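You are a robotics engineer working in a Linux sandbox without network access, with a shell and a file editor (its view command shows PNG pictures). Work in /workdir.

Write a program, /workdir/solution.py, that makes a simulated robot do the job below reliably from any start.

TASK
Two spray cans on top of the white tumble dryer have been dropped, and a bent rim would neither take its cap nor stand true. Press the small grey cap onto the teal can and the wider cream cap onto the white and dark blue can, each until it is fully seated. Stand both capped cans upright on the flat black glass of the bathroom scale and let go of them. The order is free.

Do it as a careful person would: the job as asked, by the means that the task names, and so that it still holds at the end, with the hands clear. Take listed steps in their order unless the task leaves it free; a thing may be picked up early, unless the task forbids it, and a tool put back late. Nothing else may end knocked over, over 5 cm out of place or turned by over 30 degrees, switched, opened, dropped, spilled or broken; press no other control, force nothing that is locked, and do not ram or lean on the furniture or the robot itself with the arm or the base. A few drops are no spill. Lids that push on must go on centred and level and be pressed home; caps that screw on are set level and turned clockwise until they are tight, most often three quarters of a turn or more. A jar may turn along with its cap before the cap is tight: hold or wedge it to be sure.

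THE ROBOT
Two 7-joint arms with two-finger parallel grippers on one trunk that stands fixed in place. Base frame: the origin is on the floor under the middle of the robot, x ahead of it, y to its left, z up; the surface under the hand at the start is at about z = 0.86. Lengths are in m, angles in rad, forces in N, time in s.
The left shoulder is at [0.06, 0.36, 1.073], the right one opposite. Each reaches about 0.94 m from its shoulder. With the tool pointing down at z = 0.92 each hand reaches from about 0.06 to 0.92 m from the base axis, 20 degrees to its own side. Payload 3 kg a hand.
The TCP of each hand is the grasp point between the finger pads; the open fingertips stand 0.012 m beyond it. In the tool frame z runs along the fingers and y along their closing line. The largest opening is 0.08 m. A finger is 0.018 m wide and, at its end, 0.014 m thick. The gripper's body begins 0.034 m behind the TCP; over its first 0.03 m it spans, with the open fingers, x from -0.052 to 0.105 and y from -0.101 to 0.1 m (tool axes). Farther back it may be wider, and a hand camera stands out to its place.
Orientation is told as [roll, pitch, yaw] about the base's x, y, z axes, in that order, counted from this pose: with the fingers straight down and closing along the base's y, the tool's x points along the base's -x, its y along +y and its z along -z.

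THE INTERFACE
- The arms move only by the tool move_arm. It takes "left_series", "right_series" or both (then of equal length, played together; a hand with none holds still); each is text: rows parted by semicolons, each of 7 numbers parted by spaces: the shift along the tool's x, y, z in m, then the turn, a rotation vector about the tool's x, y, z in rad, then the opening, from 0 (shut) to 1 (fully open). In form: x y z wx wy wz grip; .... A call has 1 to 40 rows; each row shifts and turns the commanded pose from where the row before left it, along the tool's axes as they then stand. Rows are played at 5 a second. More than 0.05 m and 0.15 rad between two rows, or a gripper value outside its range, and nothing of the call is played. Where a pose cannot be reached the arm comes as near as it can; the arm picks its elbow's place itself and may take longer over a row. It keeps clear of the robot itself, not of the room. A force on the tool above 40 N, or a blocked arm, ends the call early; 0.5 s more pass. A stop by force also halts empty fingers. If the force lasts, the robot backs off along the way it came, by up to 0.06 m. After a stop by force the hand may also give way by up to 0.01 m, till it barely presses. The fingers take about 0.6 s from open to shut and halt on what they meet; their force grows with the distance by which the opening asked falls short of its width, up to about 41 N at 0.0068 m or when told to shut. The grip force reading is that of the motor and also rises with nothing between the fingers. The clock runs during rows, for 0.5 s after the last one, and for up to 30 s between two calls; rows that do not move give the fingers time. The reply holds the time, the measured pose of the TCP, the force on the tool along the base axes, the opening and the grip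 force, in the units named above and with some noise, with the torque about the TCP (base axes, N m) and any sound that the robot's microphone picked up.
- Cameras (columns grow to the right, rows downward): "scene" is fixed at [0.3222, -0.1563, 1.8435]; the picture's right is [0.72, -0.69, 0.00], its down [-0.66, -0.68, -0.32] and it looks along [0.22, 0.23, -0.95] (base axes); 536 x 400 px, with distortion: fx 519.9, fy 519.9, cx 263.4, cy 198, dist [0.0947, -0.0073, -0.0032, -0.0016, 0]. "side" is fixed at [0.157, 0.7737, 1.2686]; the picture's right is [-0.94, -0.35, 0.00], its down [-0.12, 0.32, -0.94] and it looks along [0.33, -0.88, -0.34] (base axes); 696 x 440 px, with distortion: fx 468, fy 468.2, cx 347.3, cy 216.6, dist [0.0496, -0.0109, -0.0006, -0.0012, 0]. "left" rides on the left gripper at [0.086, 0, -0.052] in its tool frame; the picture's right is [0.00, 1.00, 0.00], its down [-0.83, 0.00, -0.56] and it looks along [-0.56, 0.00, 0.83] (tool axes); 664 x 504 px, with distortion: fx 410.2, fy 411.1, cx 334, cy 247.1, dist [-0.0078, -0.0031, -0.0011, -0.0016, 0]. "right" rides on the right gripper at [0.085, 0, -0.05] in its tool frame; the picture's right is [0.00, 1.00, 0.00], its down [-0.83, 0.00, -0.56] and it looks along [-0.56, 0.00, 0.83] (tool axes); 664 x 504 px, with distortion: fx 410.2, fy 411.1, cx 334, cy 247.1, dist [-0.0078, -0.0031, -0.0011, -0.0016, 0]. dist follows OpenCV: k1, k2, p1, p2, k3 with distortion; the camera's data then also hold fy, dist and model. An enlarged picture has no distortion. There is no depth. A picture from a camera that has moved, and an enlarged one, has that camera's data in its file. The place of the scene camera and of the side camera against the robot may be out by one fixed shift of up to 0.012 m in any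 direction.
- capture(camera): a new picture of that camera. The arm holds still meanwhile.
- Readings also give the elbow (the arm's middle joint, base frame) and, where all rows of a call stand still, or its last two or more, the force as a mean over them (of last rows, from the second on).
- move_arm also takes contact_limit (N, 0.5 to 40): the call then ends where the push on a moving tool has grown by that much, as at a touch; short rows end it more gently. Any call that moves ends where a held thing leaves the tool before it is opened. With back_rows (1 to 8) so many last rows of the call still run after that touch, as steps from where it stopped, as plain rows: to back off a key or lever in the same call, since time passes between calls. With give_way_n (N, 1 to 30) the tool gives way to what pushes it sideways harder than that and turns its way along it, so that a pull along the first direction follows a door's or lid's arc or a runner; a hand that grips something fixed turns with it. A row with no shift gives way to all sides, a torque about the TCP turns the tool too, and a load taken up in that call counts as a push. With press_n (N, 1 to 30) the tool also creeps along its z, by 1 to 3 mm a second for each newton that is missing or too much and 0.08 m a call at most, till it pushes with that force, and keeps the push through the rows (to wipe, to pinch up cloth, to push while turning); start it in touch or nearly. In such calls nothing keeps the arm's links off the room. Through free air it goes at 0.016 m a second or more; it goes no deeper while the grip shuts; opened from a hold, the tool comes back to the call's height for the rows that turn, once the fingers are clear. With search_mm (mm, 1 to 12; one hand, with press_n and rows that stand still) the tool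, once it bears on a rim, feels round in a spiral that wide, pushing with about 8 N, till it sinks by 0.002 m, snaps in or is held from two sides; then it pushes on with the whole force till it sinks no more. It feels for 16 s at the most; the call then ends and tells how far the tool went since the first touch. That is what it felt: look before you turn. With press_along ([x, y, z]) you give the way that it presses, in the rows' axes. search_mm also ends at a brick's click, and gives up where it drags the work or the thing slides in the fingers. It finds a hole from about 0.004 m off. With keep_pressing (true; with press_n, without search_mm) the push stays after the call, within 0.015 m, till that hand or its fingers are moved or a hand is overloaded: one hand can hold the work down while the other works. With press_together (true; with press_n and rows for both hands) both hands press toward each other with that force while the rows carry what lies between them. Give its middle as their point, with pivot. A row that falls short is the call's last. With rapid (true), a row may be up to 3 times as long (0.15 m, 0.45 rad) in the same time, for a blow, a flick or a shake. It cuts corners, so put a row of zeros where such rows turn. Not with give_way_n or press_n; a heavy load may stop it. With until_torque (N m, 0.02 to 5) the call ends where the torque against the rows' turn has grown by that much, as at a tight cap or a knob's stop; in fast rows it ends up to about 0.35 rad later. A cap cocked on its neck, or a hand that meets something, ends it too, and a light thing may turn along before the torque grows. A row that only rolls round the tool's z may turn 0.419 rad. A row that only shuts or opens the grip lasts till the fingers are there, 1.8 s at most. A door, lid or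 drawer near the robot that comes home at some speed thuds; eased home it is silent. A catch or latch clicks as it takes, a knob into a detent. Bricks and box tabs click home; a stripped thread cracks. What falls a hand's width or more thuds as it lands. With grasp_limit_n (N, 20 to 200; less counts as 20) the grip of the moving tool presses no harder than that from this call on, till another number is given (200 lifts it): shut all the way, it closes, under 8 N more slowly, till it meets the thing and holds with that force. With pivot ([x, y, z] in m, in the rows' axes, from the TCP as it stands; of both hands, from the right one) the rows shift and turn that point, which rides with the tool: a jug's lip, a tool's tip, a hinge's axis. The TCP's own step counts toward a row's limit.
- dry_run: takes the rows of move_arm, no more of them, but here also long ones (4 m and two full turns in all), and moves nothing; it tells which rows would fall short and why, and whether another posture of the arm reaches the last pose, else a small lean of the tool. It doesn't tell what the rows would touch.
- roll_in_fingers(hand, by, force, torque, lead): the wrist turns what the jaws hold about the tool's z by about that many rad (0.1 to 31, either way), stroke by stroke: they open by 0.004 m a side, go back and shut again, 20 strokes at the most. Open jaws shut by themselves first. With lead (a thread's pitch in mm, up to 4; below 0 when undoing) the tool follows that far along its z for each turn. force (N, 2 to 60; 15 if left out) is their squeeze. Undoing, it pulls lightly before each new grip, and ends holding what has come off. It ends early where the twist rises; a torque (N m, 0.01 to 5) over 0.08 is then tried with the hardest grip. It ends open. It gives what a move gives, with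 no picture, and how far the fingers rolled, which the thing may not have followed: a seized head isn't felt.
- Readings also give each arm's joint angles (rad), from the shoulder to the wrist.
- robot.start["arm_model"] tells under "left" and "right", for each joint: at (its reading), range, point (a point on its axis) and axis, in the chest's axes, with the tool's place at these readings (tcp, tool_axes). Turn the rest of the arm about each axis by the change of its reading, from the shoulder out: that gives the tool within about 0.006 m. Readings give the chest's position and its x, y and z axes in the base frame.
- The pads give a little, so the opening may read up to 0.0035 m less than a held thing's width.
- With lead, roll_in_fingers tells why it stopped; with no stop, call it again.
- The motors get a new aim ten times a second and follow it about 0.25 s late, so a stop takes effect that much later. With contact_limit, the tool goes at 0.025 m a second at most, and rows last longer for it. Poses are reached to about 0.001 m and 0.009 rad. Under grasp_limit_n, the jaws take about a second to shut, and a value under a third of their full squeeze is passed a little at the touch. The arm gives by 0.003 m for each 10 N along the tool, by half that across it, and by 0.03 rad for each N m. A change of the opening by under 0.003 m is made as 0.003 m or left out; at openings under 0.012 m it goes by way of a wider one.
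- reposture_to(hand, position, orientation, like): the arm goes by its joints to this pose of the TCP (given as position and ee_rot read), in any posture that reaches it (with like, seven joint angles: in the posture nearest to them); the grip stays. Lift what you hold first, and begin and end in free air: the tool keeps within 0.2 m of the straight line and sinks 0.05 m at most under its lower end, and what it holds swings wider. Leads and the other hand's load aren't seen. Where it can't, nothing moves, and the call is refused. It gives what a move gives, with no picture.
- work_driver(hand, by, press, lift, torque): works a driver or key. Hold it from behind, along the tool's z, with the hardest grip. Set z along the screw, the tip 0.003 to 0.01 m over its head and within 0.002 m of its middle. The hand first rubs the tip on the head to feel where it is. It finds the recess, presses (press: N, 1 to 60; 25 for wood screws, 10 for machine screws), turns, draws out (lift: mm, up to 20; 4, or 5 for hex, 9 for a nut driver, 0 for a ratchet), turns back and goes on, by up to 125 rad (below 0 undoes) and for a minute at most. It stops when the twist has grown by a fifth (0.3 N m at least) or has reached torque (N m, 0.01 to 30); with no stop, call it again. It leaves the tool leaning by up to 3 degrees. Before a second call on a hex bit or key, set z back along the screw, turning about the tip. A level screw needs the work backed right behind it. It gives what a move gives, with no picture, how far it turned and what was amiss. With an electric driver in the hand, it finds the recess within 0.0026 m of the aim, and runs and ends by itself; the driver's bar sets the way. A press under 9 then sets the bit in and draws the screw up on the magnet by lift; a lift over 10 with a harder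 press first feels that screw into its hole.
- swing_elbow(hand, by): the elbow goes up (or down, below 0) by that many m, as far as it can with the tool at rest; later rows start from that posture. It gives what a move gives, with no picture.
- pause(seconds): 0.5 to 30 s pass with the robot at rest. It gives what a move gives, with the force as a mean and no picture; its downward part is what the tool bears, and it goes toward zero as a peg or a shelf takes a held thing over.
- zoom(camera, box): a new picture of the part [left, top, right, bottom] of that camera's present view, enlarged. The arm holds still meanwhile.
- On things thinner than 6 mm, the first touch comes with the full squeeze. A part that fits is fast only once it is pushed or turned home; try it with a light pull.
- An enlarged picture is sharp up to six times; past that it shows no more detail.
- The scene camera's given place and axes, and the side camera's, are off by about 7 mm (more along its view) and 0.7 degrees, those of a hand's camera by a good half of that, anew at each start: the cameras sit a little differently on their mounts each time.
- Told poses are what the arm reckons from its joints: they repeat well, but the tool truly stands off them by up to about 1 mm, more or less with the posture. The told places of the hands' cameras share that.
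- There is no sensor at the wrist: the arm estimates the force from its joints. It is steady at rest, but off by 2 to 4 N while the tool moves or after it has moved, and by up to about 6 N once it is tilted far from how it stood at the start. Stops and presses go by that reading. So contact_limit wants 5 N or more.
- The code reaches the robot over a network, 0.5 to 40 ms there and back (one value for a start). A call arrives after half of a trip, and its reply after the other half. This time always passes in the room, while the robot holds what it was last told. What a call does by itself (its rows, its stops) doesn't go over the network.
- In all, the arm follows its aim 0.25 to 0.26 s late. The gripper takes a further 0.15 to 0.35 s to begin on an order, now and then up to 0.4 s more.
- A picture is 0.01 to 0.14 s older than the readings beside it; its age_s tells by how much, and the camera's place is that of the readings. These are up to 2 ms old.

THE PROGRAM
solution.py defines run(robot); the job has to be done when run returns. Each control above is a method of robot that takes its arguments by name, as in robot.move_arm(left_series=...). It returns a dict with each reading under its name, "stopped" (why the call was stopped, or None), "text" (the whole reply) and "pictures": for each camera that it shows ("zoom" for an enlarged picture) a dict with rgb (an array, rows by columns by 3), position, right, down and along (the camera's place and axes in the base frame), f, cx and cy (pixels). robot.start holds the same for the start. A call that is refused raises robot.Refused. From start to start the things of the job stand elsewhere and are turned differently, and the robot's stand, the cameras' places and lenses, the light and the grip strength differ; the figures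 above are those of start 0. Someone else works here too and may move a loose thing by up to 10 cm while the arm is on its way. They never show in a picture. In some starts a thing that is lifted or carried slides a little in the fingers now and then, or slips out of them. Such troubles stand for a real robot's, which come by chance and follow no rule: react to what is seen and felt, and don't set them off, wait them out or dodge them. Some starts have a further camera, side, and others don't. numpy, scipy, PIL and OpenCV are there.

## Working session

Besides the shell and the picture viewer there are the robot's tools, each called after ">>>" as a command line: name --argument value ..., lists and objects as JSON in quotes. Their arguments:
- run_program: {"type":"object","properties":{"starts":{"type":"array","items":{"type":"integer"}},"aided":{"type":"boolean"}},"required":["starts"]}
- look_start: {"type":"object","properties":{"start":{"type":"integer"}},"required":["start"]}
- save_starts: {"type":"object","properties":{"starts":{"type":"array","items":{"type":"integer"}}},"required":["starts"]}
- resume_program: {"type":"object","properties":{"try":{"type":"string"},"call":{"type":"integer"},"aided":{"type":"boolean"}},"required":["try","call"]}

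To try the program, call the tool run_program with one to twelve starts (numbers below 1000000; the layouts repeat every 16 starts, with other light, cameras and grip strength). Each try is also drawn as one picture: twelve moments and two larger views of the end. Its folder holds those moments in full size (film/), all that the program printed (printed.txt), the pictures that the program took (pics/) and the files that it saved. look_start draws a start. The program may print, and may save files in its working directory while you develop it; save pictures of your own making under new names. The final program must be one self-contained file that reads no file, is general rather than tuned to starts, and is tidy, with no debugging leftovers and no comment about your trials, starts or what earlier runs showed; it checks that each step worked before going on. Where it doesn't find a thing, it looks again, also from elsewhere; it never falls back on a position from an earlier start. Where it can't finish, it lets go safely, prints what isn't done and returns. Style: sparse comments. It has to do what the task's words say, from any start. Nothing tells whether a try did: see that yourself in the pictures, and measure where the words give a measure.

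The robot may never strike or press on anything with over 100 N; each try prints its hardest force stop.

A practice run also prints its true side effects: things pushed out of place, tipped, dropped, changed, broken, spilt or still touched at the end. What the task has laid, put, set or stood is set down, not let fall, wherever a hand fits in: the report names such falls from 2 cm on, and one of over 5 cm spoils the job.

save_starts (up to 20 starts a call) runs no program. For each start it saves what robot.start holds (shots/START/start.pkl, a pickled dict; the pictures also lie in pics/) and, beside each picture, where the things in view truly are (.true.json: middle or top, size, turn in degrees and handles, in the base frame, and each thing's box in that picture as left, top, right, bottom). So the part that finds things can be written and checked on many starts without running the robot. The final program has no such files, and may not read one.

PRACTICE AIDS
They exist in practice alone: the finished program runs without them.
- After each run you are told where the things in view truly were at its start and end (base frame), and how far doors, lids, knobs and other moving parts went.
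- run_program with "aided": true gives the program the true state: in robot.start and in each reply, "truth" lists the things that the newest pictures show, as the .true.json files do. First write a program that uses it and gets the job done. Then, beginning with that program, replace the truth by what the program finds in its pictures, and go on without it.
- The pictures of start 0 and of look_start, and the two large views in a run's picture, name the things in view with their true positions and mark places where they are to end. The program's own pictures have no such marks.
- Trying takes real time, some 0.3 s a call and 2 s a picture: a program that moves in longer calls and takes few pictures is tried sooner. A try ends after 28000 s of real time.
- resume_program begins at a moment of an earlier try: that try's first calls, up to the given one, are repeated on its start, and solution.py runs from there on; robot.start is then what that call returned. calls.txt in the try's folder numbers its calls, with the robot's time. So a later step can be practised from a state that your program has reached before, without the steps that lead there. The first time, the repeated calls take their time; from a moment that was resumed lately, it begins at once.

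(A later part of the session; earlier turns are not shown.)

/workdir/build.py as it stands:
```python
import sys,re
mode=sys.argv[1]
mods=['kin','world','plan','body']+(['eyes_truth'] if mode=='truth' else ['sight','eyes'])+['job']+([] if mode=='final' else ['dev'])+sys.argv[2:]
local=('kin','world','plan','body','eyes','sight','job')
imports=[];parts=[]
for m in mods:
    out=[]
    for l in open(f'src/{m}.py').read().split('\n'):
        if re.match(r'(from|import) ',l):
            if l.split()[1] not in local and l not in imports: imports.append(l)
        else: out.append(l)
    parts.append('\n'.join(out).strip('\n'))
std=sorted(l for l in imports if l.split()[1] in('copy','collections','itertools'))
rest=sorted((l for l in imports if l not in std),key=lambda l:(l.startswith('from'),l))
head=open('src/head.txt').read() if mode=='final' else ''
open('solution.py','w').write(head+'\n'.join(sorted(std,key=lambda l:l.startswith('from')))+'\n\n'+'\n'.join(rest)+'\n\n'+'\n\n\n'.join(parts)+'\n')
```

```bash
cd /workdir; cat src/dev.py src/h_flip.py src/h_fall.py; cat smp.py ev9.py ld.py; ls runs | tail -30
```

```text
import pickle as _pk, cv2 as _cv, traceback as _tb, time as _time, builtins as _bi
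NAMES={'air freshener bottle':'teal can','air freshener can':'blue can','air freshener cap':'grey cap','lid':'cream cap'}
INV={v:k for k,v in NAMES.items()}
_F=open('trace.txt','w')
def print(*a,file=None,**k):
    if file is None: _bi.print(*[str(x)[:70] for x in a])
    _bi.print(*a,file=_F,flush=True)
class _Spy:
    def __init__(s,robot):
        s.r=robot; s.start=robot.start; s.Refused=robot.Refused; s.last=robot.start; s.log=[]; s.tag=''; s.truth={}; s.f=_F; s.n=0; s.job=None
        s.merge(robot.start)
    def merge(s,rep):
        for t in rep.get('truth') or []: s.truth[t['name']]=t
    def __getattr__(s,name):
        fn=getattr(s.r,name)
        def call(**kw):
            rep=fn(**kw); s.n+=1; s.merge(rep)
            where='/'.join(f.name for f in _tb.extract_stack()[-8:-1] if f.name not in('play','glide','work','run','_run','<module>','advance','<listcomp>','<genexpr>','capture','wrapped','main'))
            if 'left_position' in rep and name not in('capture','zoom'):
                s.last=rep; h='left' if 'left_series' in kw or kw.get('hand')=='left' else 'right'
                extra=[x[:90] for x in rep['text'].split('\n') if not x.startswith(('left_','right_','chest','time_s','stops so')) and 'joints allow' not in x]
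                print(s.n,where,h[0],rep['time_s'],rep[h+'_position'],np.round(rep[h+'_ee_rot'],2).tolist(),'F',rep[h+'_force'],'g',rep[h+'_finger_gap'],rep[h+'_grasp_force'],extra or '',file=s.f)
            for c,p in rep.get('pictures',{}).items():
                j=s.job; p=dict(p); p['png']=_cv.imencode('.png',p.pop('rgb'))[1]
                s.log.append(dict(v=2,n=s.n,cam=kw.get('camera'),kind=c,tag=s.tag or where,pic=p,reading={k:v for k,v in s.last.items() if k.startswith(('left_','right_','time'))},truth={k:dict(v) for k,v in s.truth.items()},now=[t['name'] for t in rep.get('truth') or []],
                    hand=j.body.hand,hold=tuple(j.body.hold) if j.body.hold else None,capped=set(j.world.capped),places={k:(v.foot,v.axis) for k,v in j.world.places.items()},mounts=dict(j.eyes.mounts),doubted=set(j.eyes.doubted),
                    dryer=j.world.dryer and (j.world.dryer.top,j.world.dryer.yaw),scale=j.world.scale and (j.world.scale.top,j.world.scale.yaw)))
            return rep
        return call
def run(robot):
    spy=_Spy(robot); t=_time.process_time()
    def err(n,place):
        t=spy.truth.get(INV[n]); c=place.at(height_of(n)/2)
        return '%s %s%s'%(n,c.round(3).tolist(),'' if place.upright else place.axis.round(1).tolist())+(' e%s t%d'%((1000*(c-t['centre'])).round(1).tolist(),t['tilt']) if t else '')
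    def wrap(o,name,after):
        f=getattr(o,name)
        def wrapped(*a,**k):
            r=f(*a,**k); print('   ',name.upper(),after(r,*a),file=spy.f); return r
        setattr(o,name,wrapped)
    try:
        job=spy.job=Job(spy); w=job.world
        say=lambda st,*a:st and (st.name,st.hand,round(np.degrees(st.grip)),st.pick.round(3).tolist(),st.put.round(3).tolist(),round(st.cost,1))
        wrap(job.planner,'next_step',say); wrap(job.planner,'onward',say)
        wrap(job.eyes,'survey',lambda r,names:('missing',r,w.scale and w.scale.top.round(3).tolist(),[err(n,w.places[n]) for n in names if n not in r]))
        wrap(job.eyes,'check',lambda r,hand,name=None:name and err(name,w.places[name]))
        wrap(job.eyes,'held',lambda r,*a:r and (err(r.name,held_place(r,*job.body.measured(job.body.hand))),'d',(1000*(r.foot-job.body.hold.foot)).round(1).tolist(),'tip',round(float(np.cross(job.body.hold.axis,r.axis)[1]),3)))
        if '_harness' in globals(): _harness(job,spy)
        job.work()
    finally:
        start={k:v for k,v in robot.start.items() if k!='pictures'}
        _pk.dump(dict(start=start,log=spy.log),open('log.pkl','wb'))
        print('cpu %.0f s'%(_time.process_time()-t),file=spy.f)
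def _harness(job,spy):
    rng=np.random.default_rng(int(abs(spy.start['pictures']['scene']['position'][0])*1e4)); w,body,pl,eyes=job.world,job.body,job.planner,job.eyes
    flip=lambda n,p:Place(p.at(height_of(n)),-p.axis)
    def shot(hand,n,true):
        spy.tag='x'; v=eyes.view(hand,eyes.capture(hand)); eyes.cover([v],n)
        spy.tag='sample %s %s'%(n,' '.join('%.4f'%x for x in np.r_[true.foot,true.axis])); eyes.enlarged(hand,v,true.at(height_of(n)/2)); spy.tag=''
    def samples(n,true):
        c=true.at(height_of(n)/2)
        for k in range(3):
            for _ in range(20):
                hand=body.hand or 'right'; body.hand=hand; yaw=np.arctan2(*(c-pl.arms[hand].shoulder)[1::-1])+rng.uniform(-1.5,1.5); lean=rng.choice([-.35,0,0,.3])
                try: job.travel([viewpoint(np.r_[c+UP*rng.uniform(.14,.26),yaw,lean],c,-0.1,0.3)]); shot(hand,n,true); break
                except Trouble: pass
        job.park()
        for h in HANDS: shot(h,n,true)
    work=job.work
    def mine():
        job.begin(); job.look_over()
        for n in CAN_OF:
            try:
                samples(n,w.places[n]); w.places[n]=flip(n,w.places[n]); eyes.alarms=9
                for stage in range(2):
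                    def ch(world):
                        goals=[g for g in pl.spots(w,n,w.places[n]) if g[0].lying==(stage==0)]; st=pl.transfers(w,n,goals)
                        if stage==0:
                            ok={}
                            for s in st:
                                if id(s.goal) not in ok and len(ok)<12:
                                    ax=unit(s.goal.axis*(1,1,0)); c=s.goal.at(height_of(n)/2)*(1,1,0)+(.85+radius_of(n))*UP
                                    a=w.after(n,Place(c-ax*height_of(n)/2,ax)); ok[id(s.goal)]=bool(pl.transfers(a,n,[g for g in pl.spots(a,n,a.places[n]) if g[0].upright]))
                            st=[s for s in st if ok.get(id(s.goal))][:40]+st
                        return iter(st[:60])
                    pl.choices=ch; did=job.advance(); del pl.choices
                    if not did: print('no way',n,stage); break
                    samples(n,flip(n,w.places[n]))
                w.places[n]=flip(n,w.places[n])
            except Trouble as t:
                print('harness',n,t); pl.__dict__.pop('choices',0)
                if body.hold and job.holds(n): job.set_down()
                break
        eyes.alarms=0; eyes.doubted|=set(CAN_OF); job.begin=lambda:0
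        if FULL: work()
        else: job.recover()
    job.work=mine
FULL=True
def _harness(job,spy):
    rng=np.random.default_rng(int(abs(spy.start['pictures']['scene']['position'][0])*1e4))
    INV={v:k for k,v in NAMES.items()}
    def sync(n,axis):
        t=spy.truth[INV[n]]; w=job.world
        if t['tilt']<20: axis=UP
        elif t['tilt']>160: axis=-UP
        elif axis is None or abs(axis[2])>.5: axis=None
        print(n,t['centre'],t['yaw'],t['tilt'],None if axis is None else np.round(axis,2),file=spy.f)
        w.places[n]=Place(np.array(t['centre'])-(UP if axis is None else axis)*height_of(n)/2,UP if axis is None else axis)
        return axis is not None
    def looks(n,known):
        w=job.world; c=w.places[n].at(height_of(n)/2); spy.tag=('fallen ' if known else 'dropped ')+n
        if c[2]<.8: return
        for k in range(3):
            for _ in range(20):
                hand=job.hand; yaw=np.arctan2(*(c-job.planner.arms[hand].shoulder)[1::-1])+rng.uniform(-1.2,1.2); lean=rng.choice([-.5,-.25,0,.2])
                pose=viewpoint(np.r_[c+UP*[.2,.08,.08][k],yaw,lean],c,-0.1,0.15)
                try: job.travel([pose]); break
                except Trouble: pass
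            else: continue
            spy.capture(camera=hand); sync(n,w.places[n].axis if known else None)
        job.park(); spy.tag='survey '+spy.tag; job.eyes.shoot(['right','left'])
    def do(steps):
        for st in steps[:25]:
            if job.hand not in (None,st.hand): job.park()
            job.hand=st.hand; j=job.body.joints(st.hand)
            there=job.planner.travel(job.world,st.hand,j,job.body.pose[st.hand],st.pick,opening=opening_for(st.name),skip=(st.name,))
            if there and job.planner.carry(job.world,st.hand,there[1],hold_of(job.world,st.name,st.grip),st.pick,hover_for(job.world,st)):
                print('STEP',st.name,st.hand,round(np.degrees(st.grip)),st.pick.round(2),st.put.round(2),file=spy.f); job.take(st); return st
    def spots(n):
        w=job.world; out=[]
        for _ in range(200):
            f=w.dryer.point(rng.uniform(-.2,.12),rng.uniform(-.22,.22)); f[2]=w.floor(f)
            if (w.off_scale(f)>.05 or (w.off_scale(f)<-.05 and rng.random()<.15)) and job.planner.free(w,n,Place(f))>.06: out.append(f)
        return out[:8]
    def work():
        job.begin(); w=job.world; job.eyes.changed=lambda *a:False
        for n in CAN_OF:
            try:
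                mode='lie'
                if mode=='drop':
                    st=do(job.planner.transfers(w,n,[(Place(f+.17*UP),0) for f in spots(n)]))
                    if not st: continue
                    job.bring(st,[st.put]); job.body.fingers(job.hand,.08); job.hold=None; spy.pause(seconds=2); spy.tag='x'
                    spy.capture(camera=job.hand); spy.capture(camera='scene'); looks(n,sync(n,None)); continue
                for turn_over in (False,True):
                    if turn_over: goals=[(Place(f+height_of(n)*UP,-UP),0) for f in spots(n)]
                    else: goals=[(Place(f+radius_of(n)*UP-heading(a)*height_of(n)/2,heading(a)),0) for f in spots(n) for a in rng.uniform(0,6.28,2)]
                    st=do(job.planner.transfers(w,n,goals))
                    if not st: print('no way',n,turn_over); break
                    job.shift(st); spy.tag='x'; spy.pause(seconds=1); spy.capture(camera=job.hand); looks(n,sync(n,w.places[n].axis))
            except Trouble as t:
                print('trouble',n,t); job.body.fingers(job.hand,.08); job.hold=None; job.body.move(job.hand,[shifted(job.body.pose[job.hand],.08*UP)]); job.park(); return
        job.park()
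    job.work=work
from ld import *
def samples(pat='runs/017*'):
    for r in sorted(glob.glob(pat)):
        st,log=load(r)
        for e in log:
            if e['kind']=='zoom' and e['tag'].startswith('sample'):
                a=e['tag'].split(); n=' '.join(a[1:3]); x=np.array(a[3:],float); P=Place(x[:3],x[3:]); t=e['truth'][INV[n]]
                e['hold']=None; v,w=ctx(e,n); c=P.at(height_of(n)/2); f=unit(v.position-c)@P.axis
                yield r[-3:],e,n,P,t,v,w,f
if __name__=='__main__':
    S=list(samples())
    for r,e,n,P,t,v,w,f in S: print(r,e['n'],n[0],round(P.axis[2]),t['tilt'],'f%.1f'%f,'e%d'%(1000*np.linalg.norm(P.at(height_of(n)/2)-t['centre'])),end=' | ')
    for n0,out in (('grey cap','m.png'),('cream cap','m2.png')):
        ims=[]
        for r,e,n,P,t,v,w,f in sorted(S,key=lambda s:s[-1]):
            if n==n0 and (abs(f)>.25) and (t['tilt']>20 or len(ims)%3==0 or e['n']%3==0):
                im=cv2.resize(v.rgb[...,::-1].astype(np.uint8),(210,160),interpolation=cv2.INTER_AREA); cv2.putText(im,'%s %d %.1f'%(r,e['n'],f),(2,12),0,.45,(0,0,255)); ims.append(im)
        sheet(ims[:24]+ims[24:][-12:],6,out)
from smp import *
import os
if not os.path.exists('sm.pkl') or len(sys.argv)>1:
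    out=[]
    for r,e,n,P,t,v,w,f in samples('runs/01[789]*'):
        Q,q,fc=study(v,w,n,P.at(height_of(n)/2)+(.005,-.006,0))
        if Q.axis@P.axis<0: Q=Place(Q.at(height_of(n)),-Q.axis)
        v.ridges={}; v.smooth=v.white=v.open=None; v.rgb=v.rgb.astype(np.uint8); out.append((r,e['n'],n,P,Q,v,w,f,q))
    pickle.dump(out,open('sm.pkl','wb'))
S=pickle.load(open('sm.pkl','rb'))
def ring(end,radius,toward):
    u=unit(toward-end.axis*(toward@end.axis)); a=(np.arange(48)+.5)[:,None]*np.pi/24
    return end.foot+radius*(np.cos(a)*u+np.sin(a)*np.cross(end.axis,u))
o=[]
for r,k,n,P,Q,v,w,f,q in S:
    if n!='grey cap': continue
    v.rgb=v.rgb.astype(np.float32); v.ridges={0:v.find_ridges()}
    end=Place(Q.foot,-Q.axis) if f<0 else Place(Q.at(.0406),Q.axis); to=v.position-end.foot
    pts=ring(end,.0188,to); tg=np.cross(end.axis,pts-end.foot)/.0188
    b,s=search(lambda g,sl:agreement([v],pts+(g@v.axes[:,:2].T)[:,None],np.broadcast_to(tg,(len(g),48,3)),sl),(0,0),[(.0008,.0002)]*2)
    end.foot+=v.axes[:,:2]@b
    L=[v.read(v.light,ring(end,x,to))[0] for x in (.0161,.0178,.0197)]
    inner,outer=L[0]-L[1],L[2]-L[1]; side=np.abs(np.sin((np.arange(48)+.5)*np.pi/24))>.8
    o.append((round(P.axis[2]),f,'%s z%d f%.1f in %.3f side %.3f out %.2f rat %.2f'%(r,round(P.axis[2]),f,np.median(np.abs(inner)),np.median(inner[side]),np.median(np.abs(outer[side])),(inner*outer)[side].sum()/(outer[side]**2).sum())))
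o=[x[2] for x in sorted(o)]
for i in range(0,len(o),2): print(*o[i:i+2],sep='  ||  ')
from ov2 import *
import sight
from eyes import Eyes
INV={v:k for k,v in NAMES.items()}
np.set_printoptions(precision=3,suppress=True,linewidth=200)
def ctx(e,skip=None):
    """view and world of a v2 log entry"""
    return prep(e['mounts'],e,skip)
def helds(log): return [e for e in log if e['hold'] and e['cam']==e['hand'] and e['kind']!='zoom']
008_start106
008_start107
008_start108
008_start109
008_start110
008_start111
009_start106
010_start104
012_start120
012_start121
012_start122
012_start123
013_start128
013_start129
013_start131
013_start133
013_start135
013_start140
014_start0
015_start103
015_start104
015_start106
015_start123
015_start129
015_start140
015_start16
017_start201
017_start204
017_start207
017_start210
```

```bash
cd /workdir; cp -r src src_v2; python build.py dev; wc solution.py
```

```text
 1719 10491 88954 solution.py
```

>>> run_program --starts '[304,305,306,307,308,309,310,311]' --aided true

```text
start 304: the program ran to its end; ended at 160 s after 104 calls; force stops 0; side effects: none; picture: runs/018_start304/film.png
truly, at the start (base frame, m): air freshener bottle middle [0.508, -0.017, 0.94], turned 97.0 degrees; bathroom scale pan top [0.526, 0.24, 0.874], turned 90.0 degrees; air freshener can middle [0.761, -0.134, 0.947], turned -110.0 degrees; air freshener nozzle middle [0.508, -0.017, 1.041], slid to -0.0 (shut 0.0, open 0.004); bathroom scale middle [0.544, 0.24, 0.862], turned 90.0 degrees; air freshener cap middle [0.42, -0.12, 0.87], turned 90.0 degrees; hand wash bottle middle [0.758, -0.072, 1.495], turned -82.0 degrees; softener bottle middle [0.755, 0.221, 1.526], turned -98.0 degrees; softener bottle middle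 [0.757, 0.13, 1.526], turned -96.0 degrees; lid middle [0.644, 0.01, 0.876], turned 90.0 degrees
truly, at the end (base frame, m): air freshener bottle middle [0.469, 0.161, 0.964], turned 96.0 degrees; bathroom scale pan top [0.526, 0.24, 0.874], turned 90.0 degrees; air freshener can middle [0.577, 0.163, 0.971], turned -112.0 degrees; ironing press lid middle [0.672, -0.6, 1.165], turned to 61.7 degrees (shut 0.0, open 62.0); laundry tongs middle [0.311, -0.424, 0.875], turned 90.0 degrees
truly, parts that move: air freshener nozzle slides from 0 (shut) to 4 (open) mm: -0 at the start, -0 to -0 on the way, -0 at the end; ironing press lid turns from 0 (shut) to 62 (open) degrees: 61.7 at the start, 61.7 to 61.7 on the way, 61.7 at the end; tumble dryer power button slides from 0 (shut) to 2 (open) mm: -0 at the start, -0 to -0 on the way, -0 at the end; tumble dryer program dial turns from 0 (shut) to 315 (open) degrees: -0 at the start, -0 to -0 on the way, -0 at the end; tumble dryer start button slides from 0 (shut) to 2 (open) mm: -0 at the start, -0 to -0 on the way, -0 at the end; tumble dryer water tank slides from 0 (shut) to 200 (open) mm: 0 at the start, 0 to 0 on the way, 0 at the end

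start 305: the program ran to its end; ended at 211 s after 137 calls; force stops 0; side effects: none; picture: runs/018_start305/film.png
truly, at the start (base frame, m): air freshener bottle middle [0.588, -0.058, 0.94], turned 83.0 degrees; bathroom scale pan top [0.587, 0.24, 0.874], turned 90.0 degrees; air freshener can middle [0.681, -0.111, 0.947], turned 58.0 degrees; air freshener nozzle middle [0.588, -0.058, 1.041], slid to -0.0 (shut 0.0, open 0.004); bathroom scale middle [0.605, 0.24, 0.862], turned 90.0 degrees; air freshener cap middle [0.52, -0.12, 0.87], turned 90.0 degrees; lid middle [0.705, 0.01, 0.876], turned 90.0 degrees; laundry tongs middle [0.41, -0.424, 0.875], turned 90.0 degrees
truly, at the end (base frame, m): air freshener bottle middle [0.583, 0.241, 0.964], turned 109.0 degrees; bathroom scale pan top [0.587, 0.24, 0.874], turned 90.0 degrees; air freshener can middle [0.64, 0.162, 0.971], turned 58.0 degrees; laundry tongs middle [0.41, -0.424, 0.875], turned 90.0 degrees
truly, parts that move: air freshener nozzle slides from 0 (shut) to 4 (open) mm: -0 at the start, -0 to -0 on the way, -0 at the end; tumble dryer start button slides from 0 (shut) to 2 (open) mm: -0 at the start, -0 to -0 on the way, -0 at the end; tumble dryer power button slides from 0 (shut) to 2 (open) mm: -0 at the start, -0 to -0 on the way, -0 at the end; tumble dryer program dial turns from 0 (shut) to 315 (open) degrees: -0 at the start, -0 to -0 on the way, -0 at the end; tumble dryer water tank slides from 0 (shut) to 200 (open) mm: 0 at the start, 0 to 0 on the way, 0 at the end
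Setback: the teal can slid in the fingers
Setback: the blue can slid in the fingers

start 306: the program ran to its end; ended at 160 s after 103 calls; force stops 0; side effects: none; picture: runs/018_start306/film.png
truly, at the start (base frame, m): air freshener bottle middle [0.612, 0.013, 0.94], turned 150.0 degrees; bathroom scale pan top [0.575, 0.24, 0.874], turned 90.0 degrees; air freshener can middle [0.73, -0.116, 0.947], turned 63.0 degrees; air freshener nozzle middle [0.612, 0.013, 1.041], slid to -0.0 (shut 0.0, open 0.004); bathroom scale middle [0.593, 0.24, 0.862], turned 90.0 degrees; air freshener cap middle [0.47, -0.12, 0.87], turned 90.0 degrees; ironing press lid middle [0.722, -0.6, 1.165], turned to 61.7 degrees (shut 0.0, open 62.0); lid middle [0.693, 0.01, 0.876], turned 90.0 degrees
truly, at the end (base frame, m): air freshener bottle middle [0.516, 0.16, 0.964], turned 142.0 degrees; bathroom scale pan top [0.575, 0.24, 0.874], turned 90.0 degrees; air freshener can middle [0.625, 0.162, 0.971], turned 86.0 degrees; laundry tongs middle [0.361, -0.424, 0.875], turned 90.0 degrees
truly, parts that move: air freshener nozzle slides from 0 (shut) to 4 (open) mm: -0 at the start, -0 to -0 on the way, -0 at the end; ironing press lid turns from 0 (shut) to 62 (open) degrees: 61.7 at the start, 61.7 to 61.7 on the way, 61.7 at the end; tumble dryer start button slides from 0 (shut) to 2 (open) mm: -0 at the start, -0 to -0 on the way, -0 at the end; tumble dryer power button slides from 0 (shut) to 2 (open) mm: -0 at the start, -0 to -0 on the way, -0 at the end; tumble dryer program dial turns from 0 (shut) to 315 (open) degrees: -0 at the start, -0 to -0 on the way, -0 at the end; tumble dryer water tank slides from 0 (shut) to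 200 (open) mm: 0 at the start, 0 to 0 on the way, 0 at the end

start 307: the program ran to its end; ended at 180 s after 106 calls; force stops 0; side effects: none; picture: runs/018_start307/film.png
truly, at the start (base frame, m): air freshener bottle middle [0.524, 0.022, 0.94], turned -79.0 degrees; bathroom scale pan top [0.741, 0.24, 0.874], turned 90.0 degrees; air freshener can middle [0.769, -0.12, 0.947], turned 18.0 degrees; air freshener nozzle middle [0.524, 0.022, 1.041], slid to -0.0 (shut 0.0, open 0.004); air freshener cap middle [0.47, -0.12, 0.87], turned 90.0 degrees; bathroom scale middle [0.759, 0.24, 0.862], turned 90.0 degrees; ironing press lid middle [0.722, -0.6, 1.165], turned to 61.7 degrees (shut 0.0, open 62.0); laundry tongs middle [0.361, -0.424, 0.875], turned 90.0 degrees; hand wash bottle middle [0.808, -0.072, 1.495], turned -82.0 degrees
truly, at the end (base frame, m): air freshener bottle middle [0.683, 0.32, 0.964], turned -62.0 degrees; bathroom scale pan top [0.741, 0.24, 0.874], turned 90.0 degrees; air freshener can middle [0.68, 0.159, 0.971], turned 10.0 degrees; laundry tongs middle [0.361, -0.424, 0.875], turned 90.0 degrees
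truly, parts that move: air freshener nozzle slides from 0 (shut) to 4 (open) mm: -0 at the start, -0 to -0 on the way, -0 at the end; ironing press lid turns from 0 (shut) to 62 (open) degrees: 61.7 at the start, 61.7 to 61.7 on the way, 61.7 at the end; tumble dryer start button slides from 0 (shut) to 2 (open) mm: -0 at the start, -0 to -0 on the way, -0 at the end; tumble dryer power button slides from 0 (shut) to 2 (open) mm: -0 at the start, -0 to -0 on the way, -0 at the end; tumble dryer program dial turns from 0 (shut) to 315 (open) degrees: -0 at the start, -0 to -0 on the way, -0 at the end; tumble dryer water tank slides from 0 (shut) to 200 (open) mm: 0 at the start, 0 to 0 on the way, 0 at the end

start 308: the program ran to its end; ended at 161 s after 106 calls; force stops 0; side effects: none; picture: runs/018_start308/film.png
truly, at the start (base frame, m): air freshener bottle middle [0.633, -0.048, 0.94], turned -23.0 degrees; bathroom scale pan top [0.593, 0.24, 0.874], turned 90.0 degrees; air freshener can middle [0.778, -0.119, 0.947], turned 37.0 degrees; air freshener nozzle middle [0.633, -0.048, 1.041], slid to -0.0 (shut 0.0, open 0.004); air freshener cap middle [0.52, -0.12, 0.87], turned 90.0 degrees; bathroom scale middle [0.611, 0.24, 0.862], turned 90.0 degrees; lid middle [0.711, 0.01, 0.876], turned 90.0 degrees; laundry tongs middle [0.41, -0.424, 0.875], turned 90.0 degrees
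truly, at the end (base frame, m): air freshener bottle middle [0.535, 0.159, 0.964], turned -26.0 degrees; bathroom scale pan top [0.593, 0.24, 0.874], turned 90.0 degrees; air freshener can middle [0.643, 0.159, 0.971], turned 60.0 degrees; laundry tongs middle [0.41, -0.424, 0.875], turned 90.0 degrees
truly, parts that move: air freshener nozzle slides from 0 (shut) to 4 (open) mm: -0 at the start, -0 to -0 on the way, -0 at the end; tumble dryer start button slides from 0 (shut) to 2 (open) mm: -0 at the start, -0 to -0 on the way, -0 at the end; tumble dryer power button slides from 0 (shut) to 2 (open) mm: -0 at the start, -0 to -0 on the way, -0 at the end; tumble dryer program dial turns from 0 (shut) to 315 (open) degrees: -0 at the start, -0 to -0 on the way, -0 at the end; tumble dryer water tank slides from 0 (shut) to 200 (open) mm: 0 at the start, 0 to 0 on the way, 0 at the end

start 309: the program ran to its end; ended at 178 s after 105 calls; force stops 0; side effects: none; picture: runs/018_start309/film.png
truly, at the start (base frame, m): air freshener bottle middle [0.489, 0.133, 0.94], turned 104.0 degrees; bathroom scale pan top [0.758, 0.24, 0.874], turned 90.0 degrees; air freshener can middle [0.761, -0.141, 0.947], turned 77.0 degrees; air freshener nozzle middle [0.489, 0.133, 1.041], slid to -0.0 (shut 0.0, open 0.004); air freshener cap middle [0.47, -0.12, 0.87], turned 90.0 degrees; bathroom scale middle [0.776, 0.24, 0.862], turned 90.0 degrees; tumble dryer water tank middle [0.418, 0.299, 0.768], slid to 0.0 (shut 0.0, open 0.2)
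truly, at the end (base frame, m): air freshener bottle middle [0.698, 0.324, 0.964], turned 113.0 degrees; bathroom scale pan top [0.758, 0.24, 0.874], turned 90.0 degrees; air freshener can middle [0.698, 0.163, 0.971], turned 69.0 degrees; laundry tongs middle [0.361, -0.424, 0.875], turned 90.0 degrees
truly, parts that move: air freshener nozzle slides from 0 (shut) to 4 (open) mm: -0 at the start, -0 to -0 on the way, -0 at the end; tumble dryer water tank slides from 0 (shut) to 200 (open) mm: 0 at the start, 0 to 0 on the way, 0 at the end; tumble dryer start button slides from 0 (shut) to 2 (open) mm: -0 at the start, -0 to -0 on the way, -0 at the end; tumble dryer power button slides from 0 (shut) to 2 (open) mm: -0 at the start, -0 to -0 on the way, -0 at the end; tumble dryer program dial turns from 0 (shut) to 315 (open) degrees: -0 at the start, -0 to -0 on the way, -0 at the end

start 310: the program ran to its end; ended at 762 s after 433 calls; force stops 2, the hardest at 40 N; side effects: none; picture: runs/018_start310/film.png
truly, at the start (base frame, m): air freshener bottle middle [0.564, -0.139, 0.94], turned -87.0 degrees; bathroom scale pan top [0.649, 0.24, 0.874], turned 90.0 degrees; air freshener can middle [0.844, -0.096, 0.947], turned 122.0 degrees; air freshener nozzle middle [0.564, -0.139, 1.041], slid to -0.0 (shut 0.0, open 0.004); air freshener cap middle [0.47, -0.12, 0.87], turned 90.0 degrees; white vinegar bottle middle [0.811, 0.03, 1.526], turned -96.0 degrees; bathroom scale middle [0.667, 0.24, 0.862], turned 90.0 degrees; laundry tongs middle [0.361, -0.424, 0.875], turned 90.0 degrees
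truly, at the end (base frame, m): air freshener bottle middle [0.592, 0.24, 0.964], turned -70.0 degrees; bathroom scale pan top [0.649, 0.24, 0.874], turned 90.0 degrees; air freshener can middle [0.699, 0.16, 0.971], turned 127.0 degrees; laundry tongs middle [0.361, -0.424, 0.875], turned 90.0 degrees
truly, parts that move: air freshener nozzle slides from 0 (shut) to 4 (open) mm: -0 at the start, -0 to -0 on the way, -0 at the end; tumble dryer power button slides from 0 (shut) to 2 (open) mm: -0 at the start, -0 to -0 on the way, -0 at the end; tumble dryer program dial turns from 0 (shut) to 315 (open) degrees: -0 at the start, -0 to -0 on the way, -0 at the end; tumble dryer water tank slides from 0 (shut) to 200 (open) mm: 0 at the start, 0 to 0 on the way, 0 at the end; tumble dryer start button slides from 0 (shut) to 2 (open) mm: -0 at the start, -0 to -0 on the way, -0 at the end; tumble dryer door turns from 0 (shut) to 130 (open) degrees: 0 at the start, 0 to 0 on the way, 0 at the end
Setback: the grey cap has moved
Setback: the grey cap has moved
Setback: the teal can has moved
Setback: stopped in row 25 (right hand): the held thing left the tool; the comm
Setback: the grey cap has moved
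Setback: stopped in row 6 (right hand): the force on the tool passed its limit 
Setback: fell short
Setback: fell short
Setback: fell short
Setback: fell short
Setback: fell short
Setback: fell short
Setback: stopped in row 30 (right hand): the held thing left the tool; the comm
Setback: the blue can is not where it was
Setback: the blue can is not where it was
Setback: the blue can is not where it was

start 311: the program ran to its end; ended at 169 s after 110 calls; force stops 0; side effects: none; picture: runs/018_start311/film.png
truly, at the start (base frame, m): air freshener bottle middle [0.561, 0.068, 0.94], turned 16.0 degrees; bathroom scale pan top [0.658, 0.29, 0.874], turned 90.0 degrees; air freshener can middle [0.587, -0.043, 0.947], turned -166.0 degrees; air freshener nozzle middle [0.561, 0.068, 1.041], slid to -0.0 (shut 0.0, open 0.004); bathroom scale middle [0.676, 0.29, 0.862], turned 90.0 degrees; air freshener cap middle [0.47, -0.07, 0.87], turned 90.0 degrees; white vinegar bottle middle [0.811, 0.08, 1.526], turned -96.0 degrees; lid middle [0.776, 0.06, 0.876], turned 90.0 degrees; ironing press lid middle [0.722, -0.55, 1.165], turned to 61.7 degrees (shut 0.0, open 62.0); tumble dryer water tank middle [0.418, 0.348, 0.768], slid to 0.0 (shut 0.0, open 0.2); tumble dryer program dial middle [0.336, 0.165, 0.776], turned to -0.0 degrees (shut 0.0, open 315.0)
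truly, at the end (base frame, m): air freshener bottle middle [0.6, 0.21, 0.964], turned 15.0 degrees; bathroom scale pan top [0.658, 0.29, 0.874], turned 90.0 degrees; air freshener can middle [0.71, 0.21, 0.971], turned -141.0 degrees; laundry tongs middle [0.36, -0.374, 0.875], turned 90.0 degrees; ironing press lid middle [0.722, -0.55, 1.165], turned to 61.7 degrees (shut 0.0, open 62.0)
truly, parts that move: air freshener nozzle slides from 0 (shut) to 4 (open) mm: -0 at the start, -0 to -0 on the way, -0 at the end; ironing press lid turns from 0 (shut) to 62 (open) degrees: 61.7 at the start, 61.7 to 61.7 on the way, 61.7 at the end; tumble dryer water tank slides from 0 (shut) to 200 (open) mm: 0 at the start, 0 to 0 on the way, 0 at the end; tumble dryer program dial turns from 0 (shut) to 315 (open) degrees: -0 at the start, -0 to -0 on the way, -0 at the end; tumble dryer start button slides from 0 (shut) to 2 (open) mm: -0 at the start, -0 to -0 on the way, -0 at the end; tumble dryer power button slides from 0 (shut) to 2 (open) mm: -0 at the start, -0 to -0 on the way, -0 at the end
Setback: the blue can has moved
```

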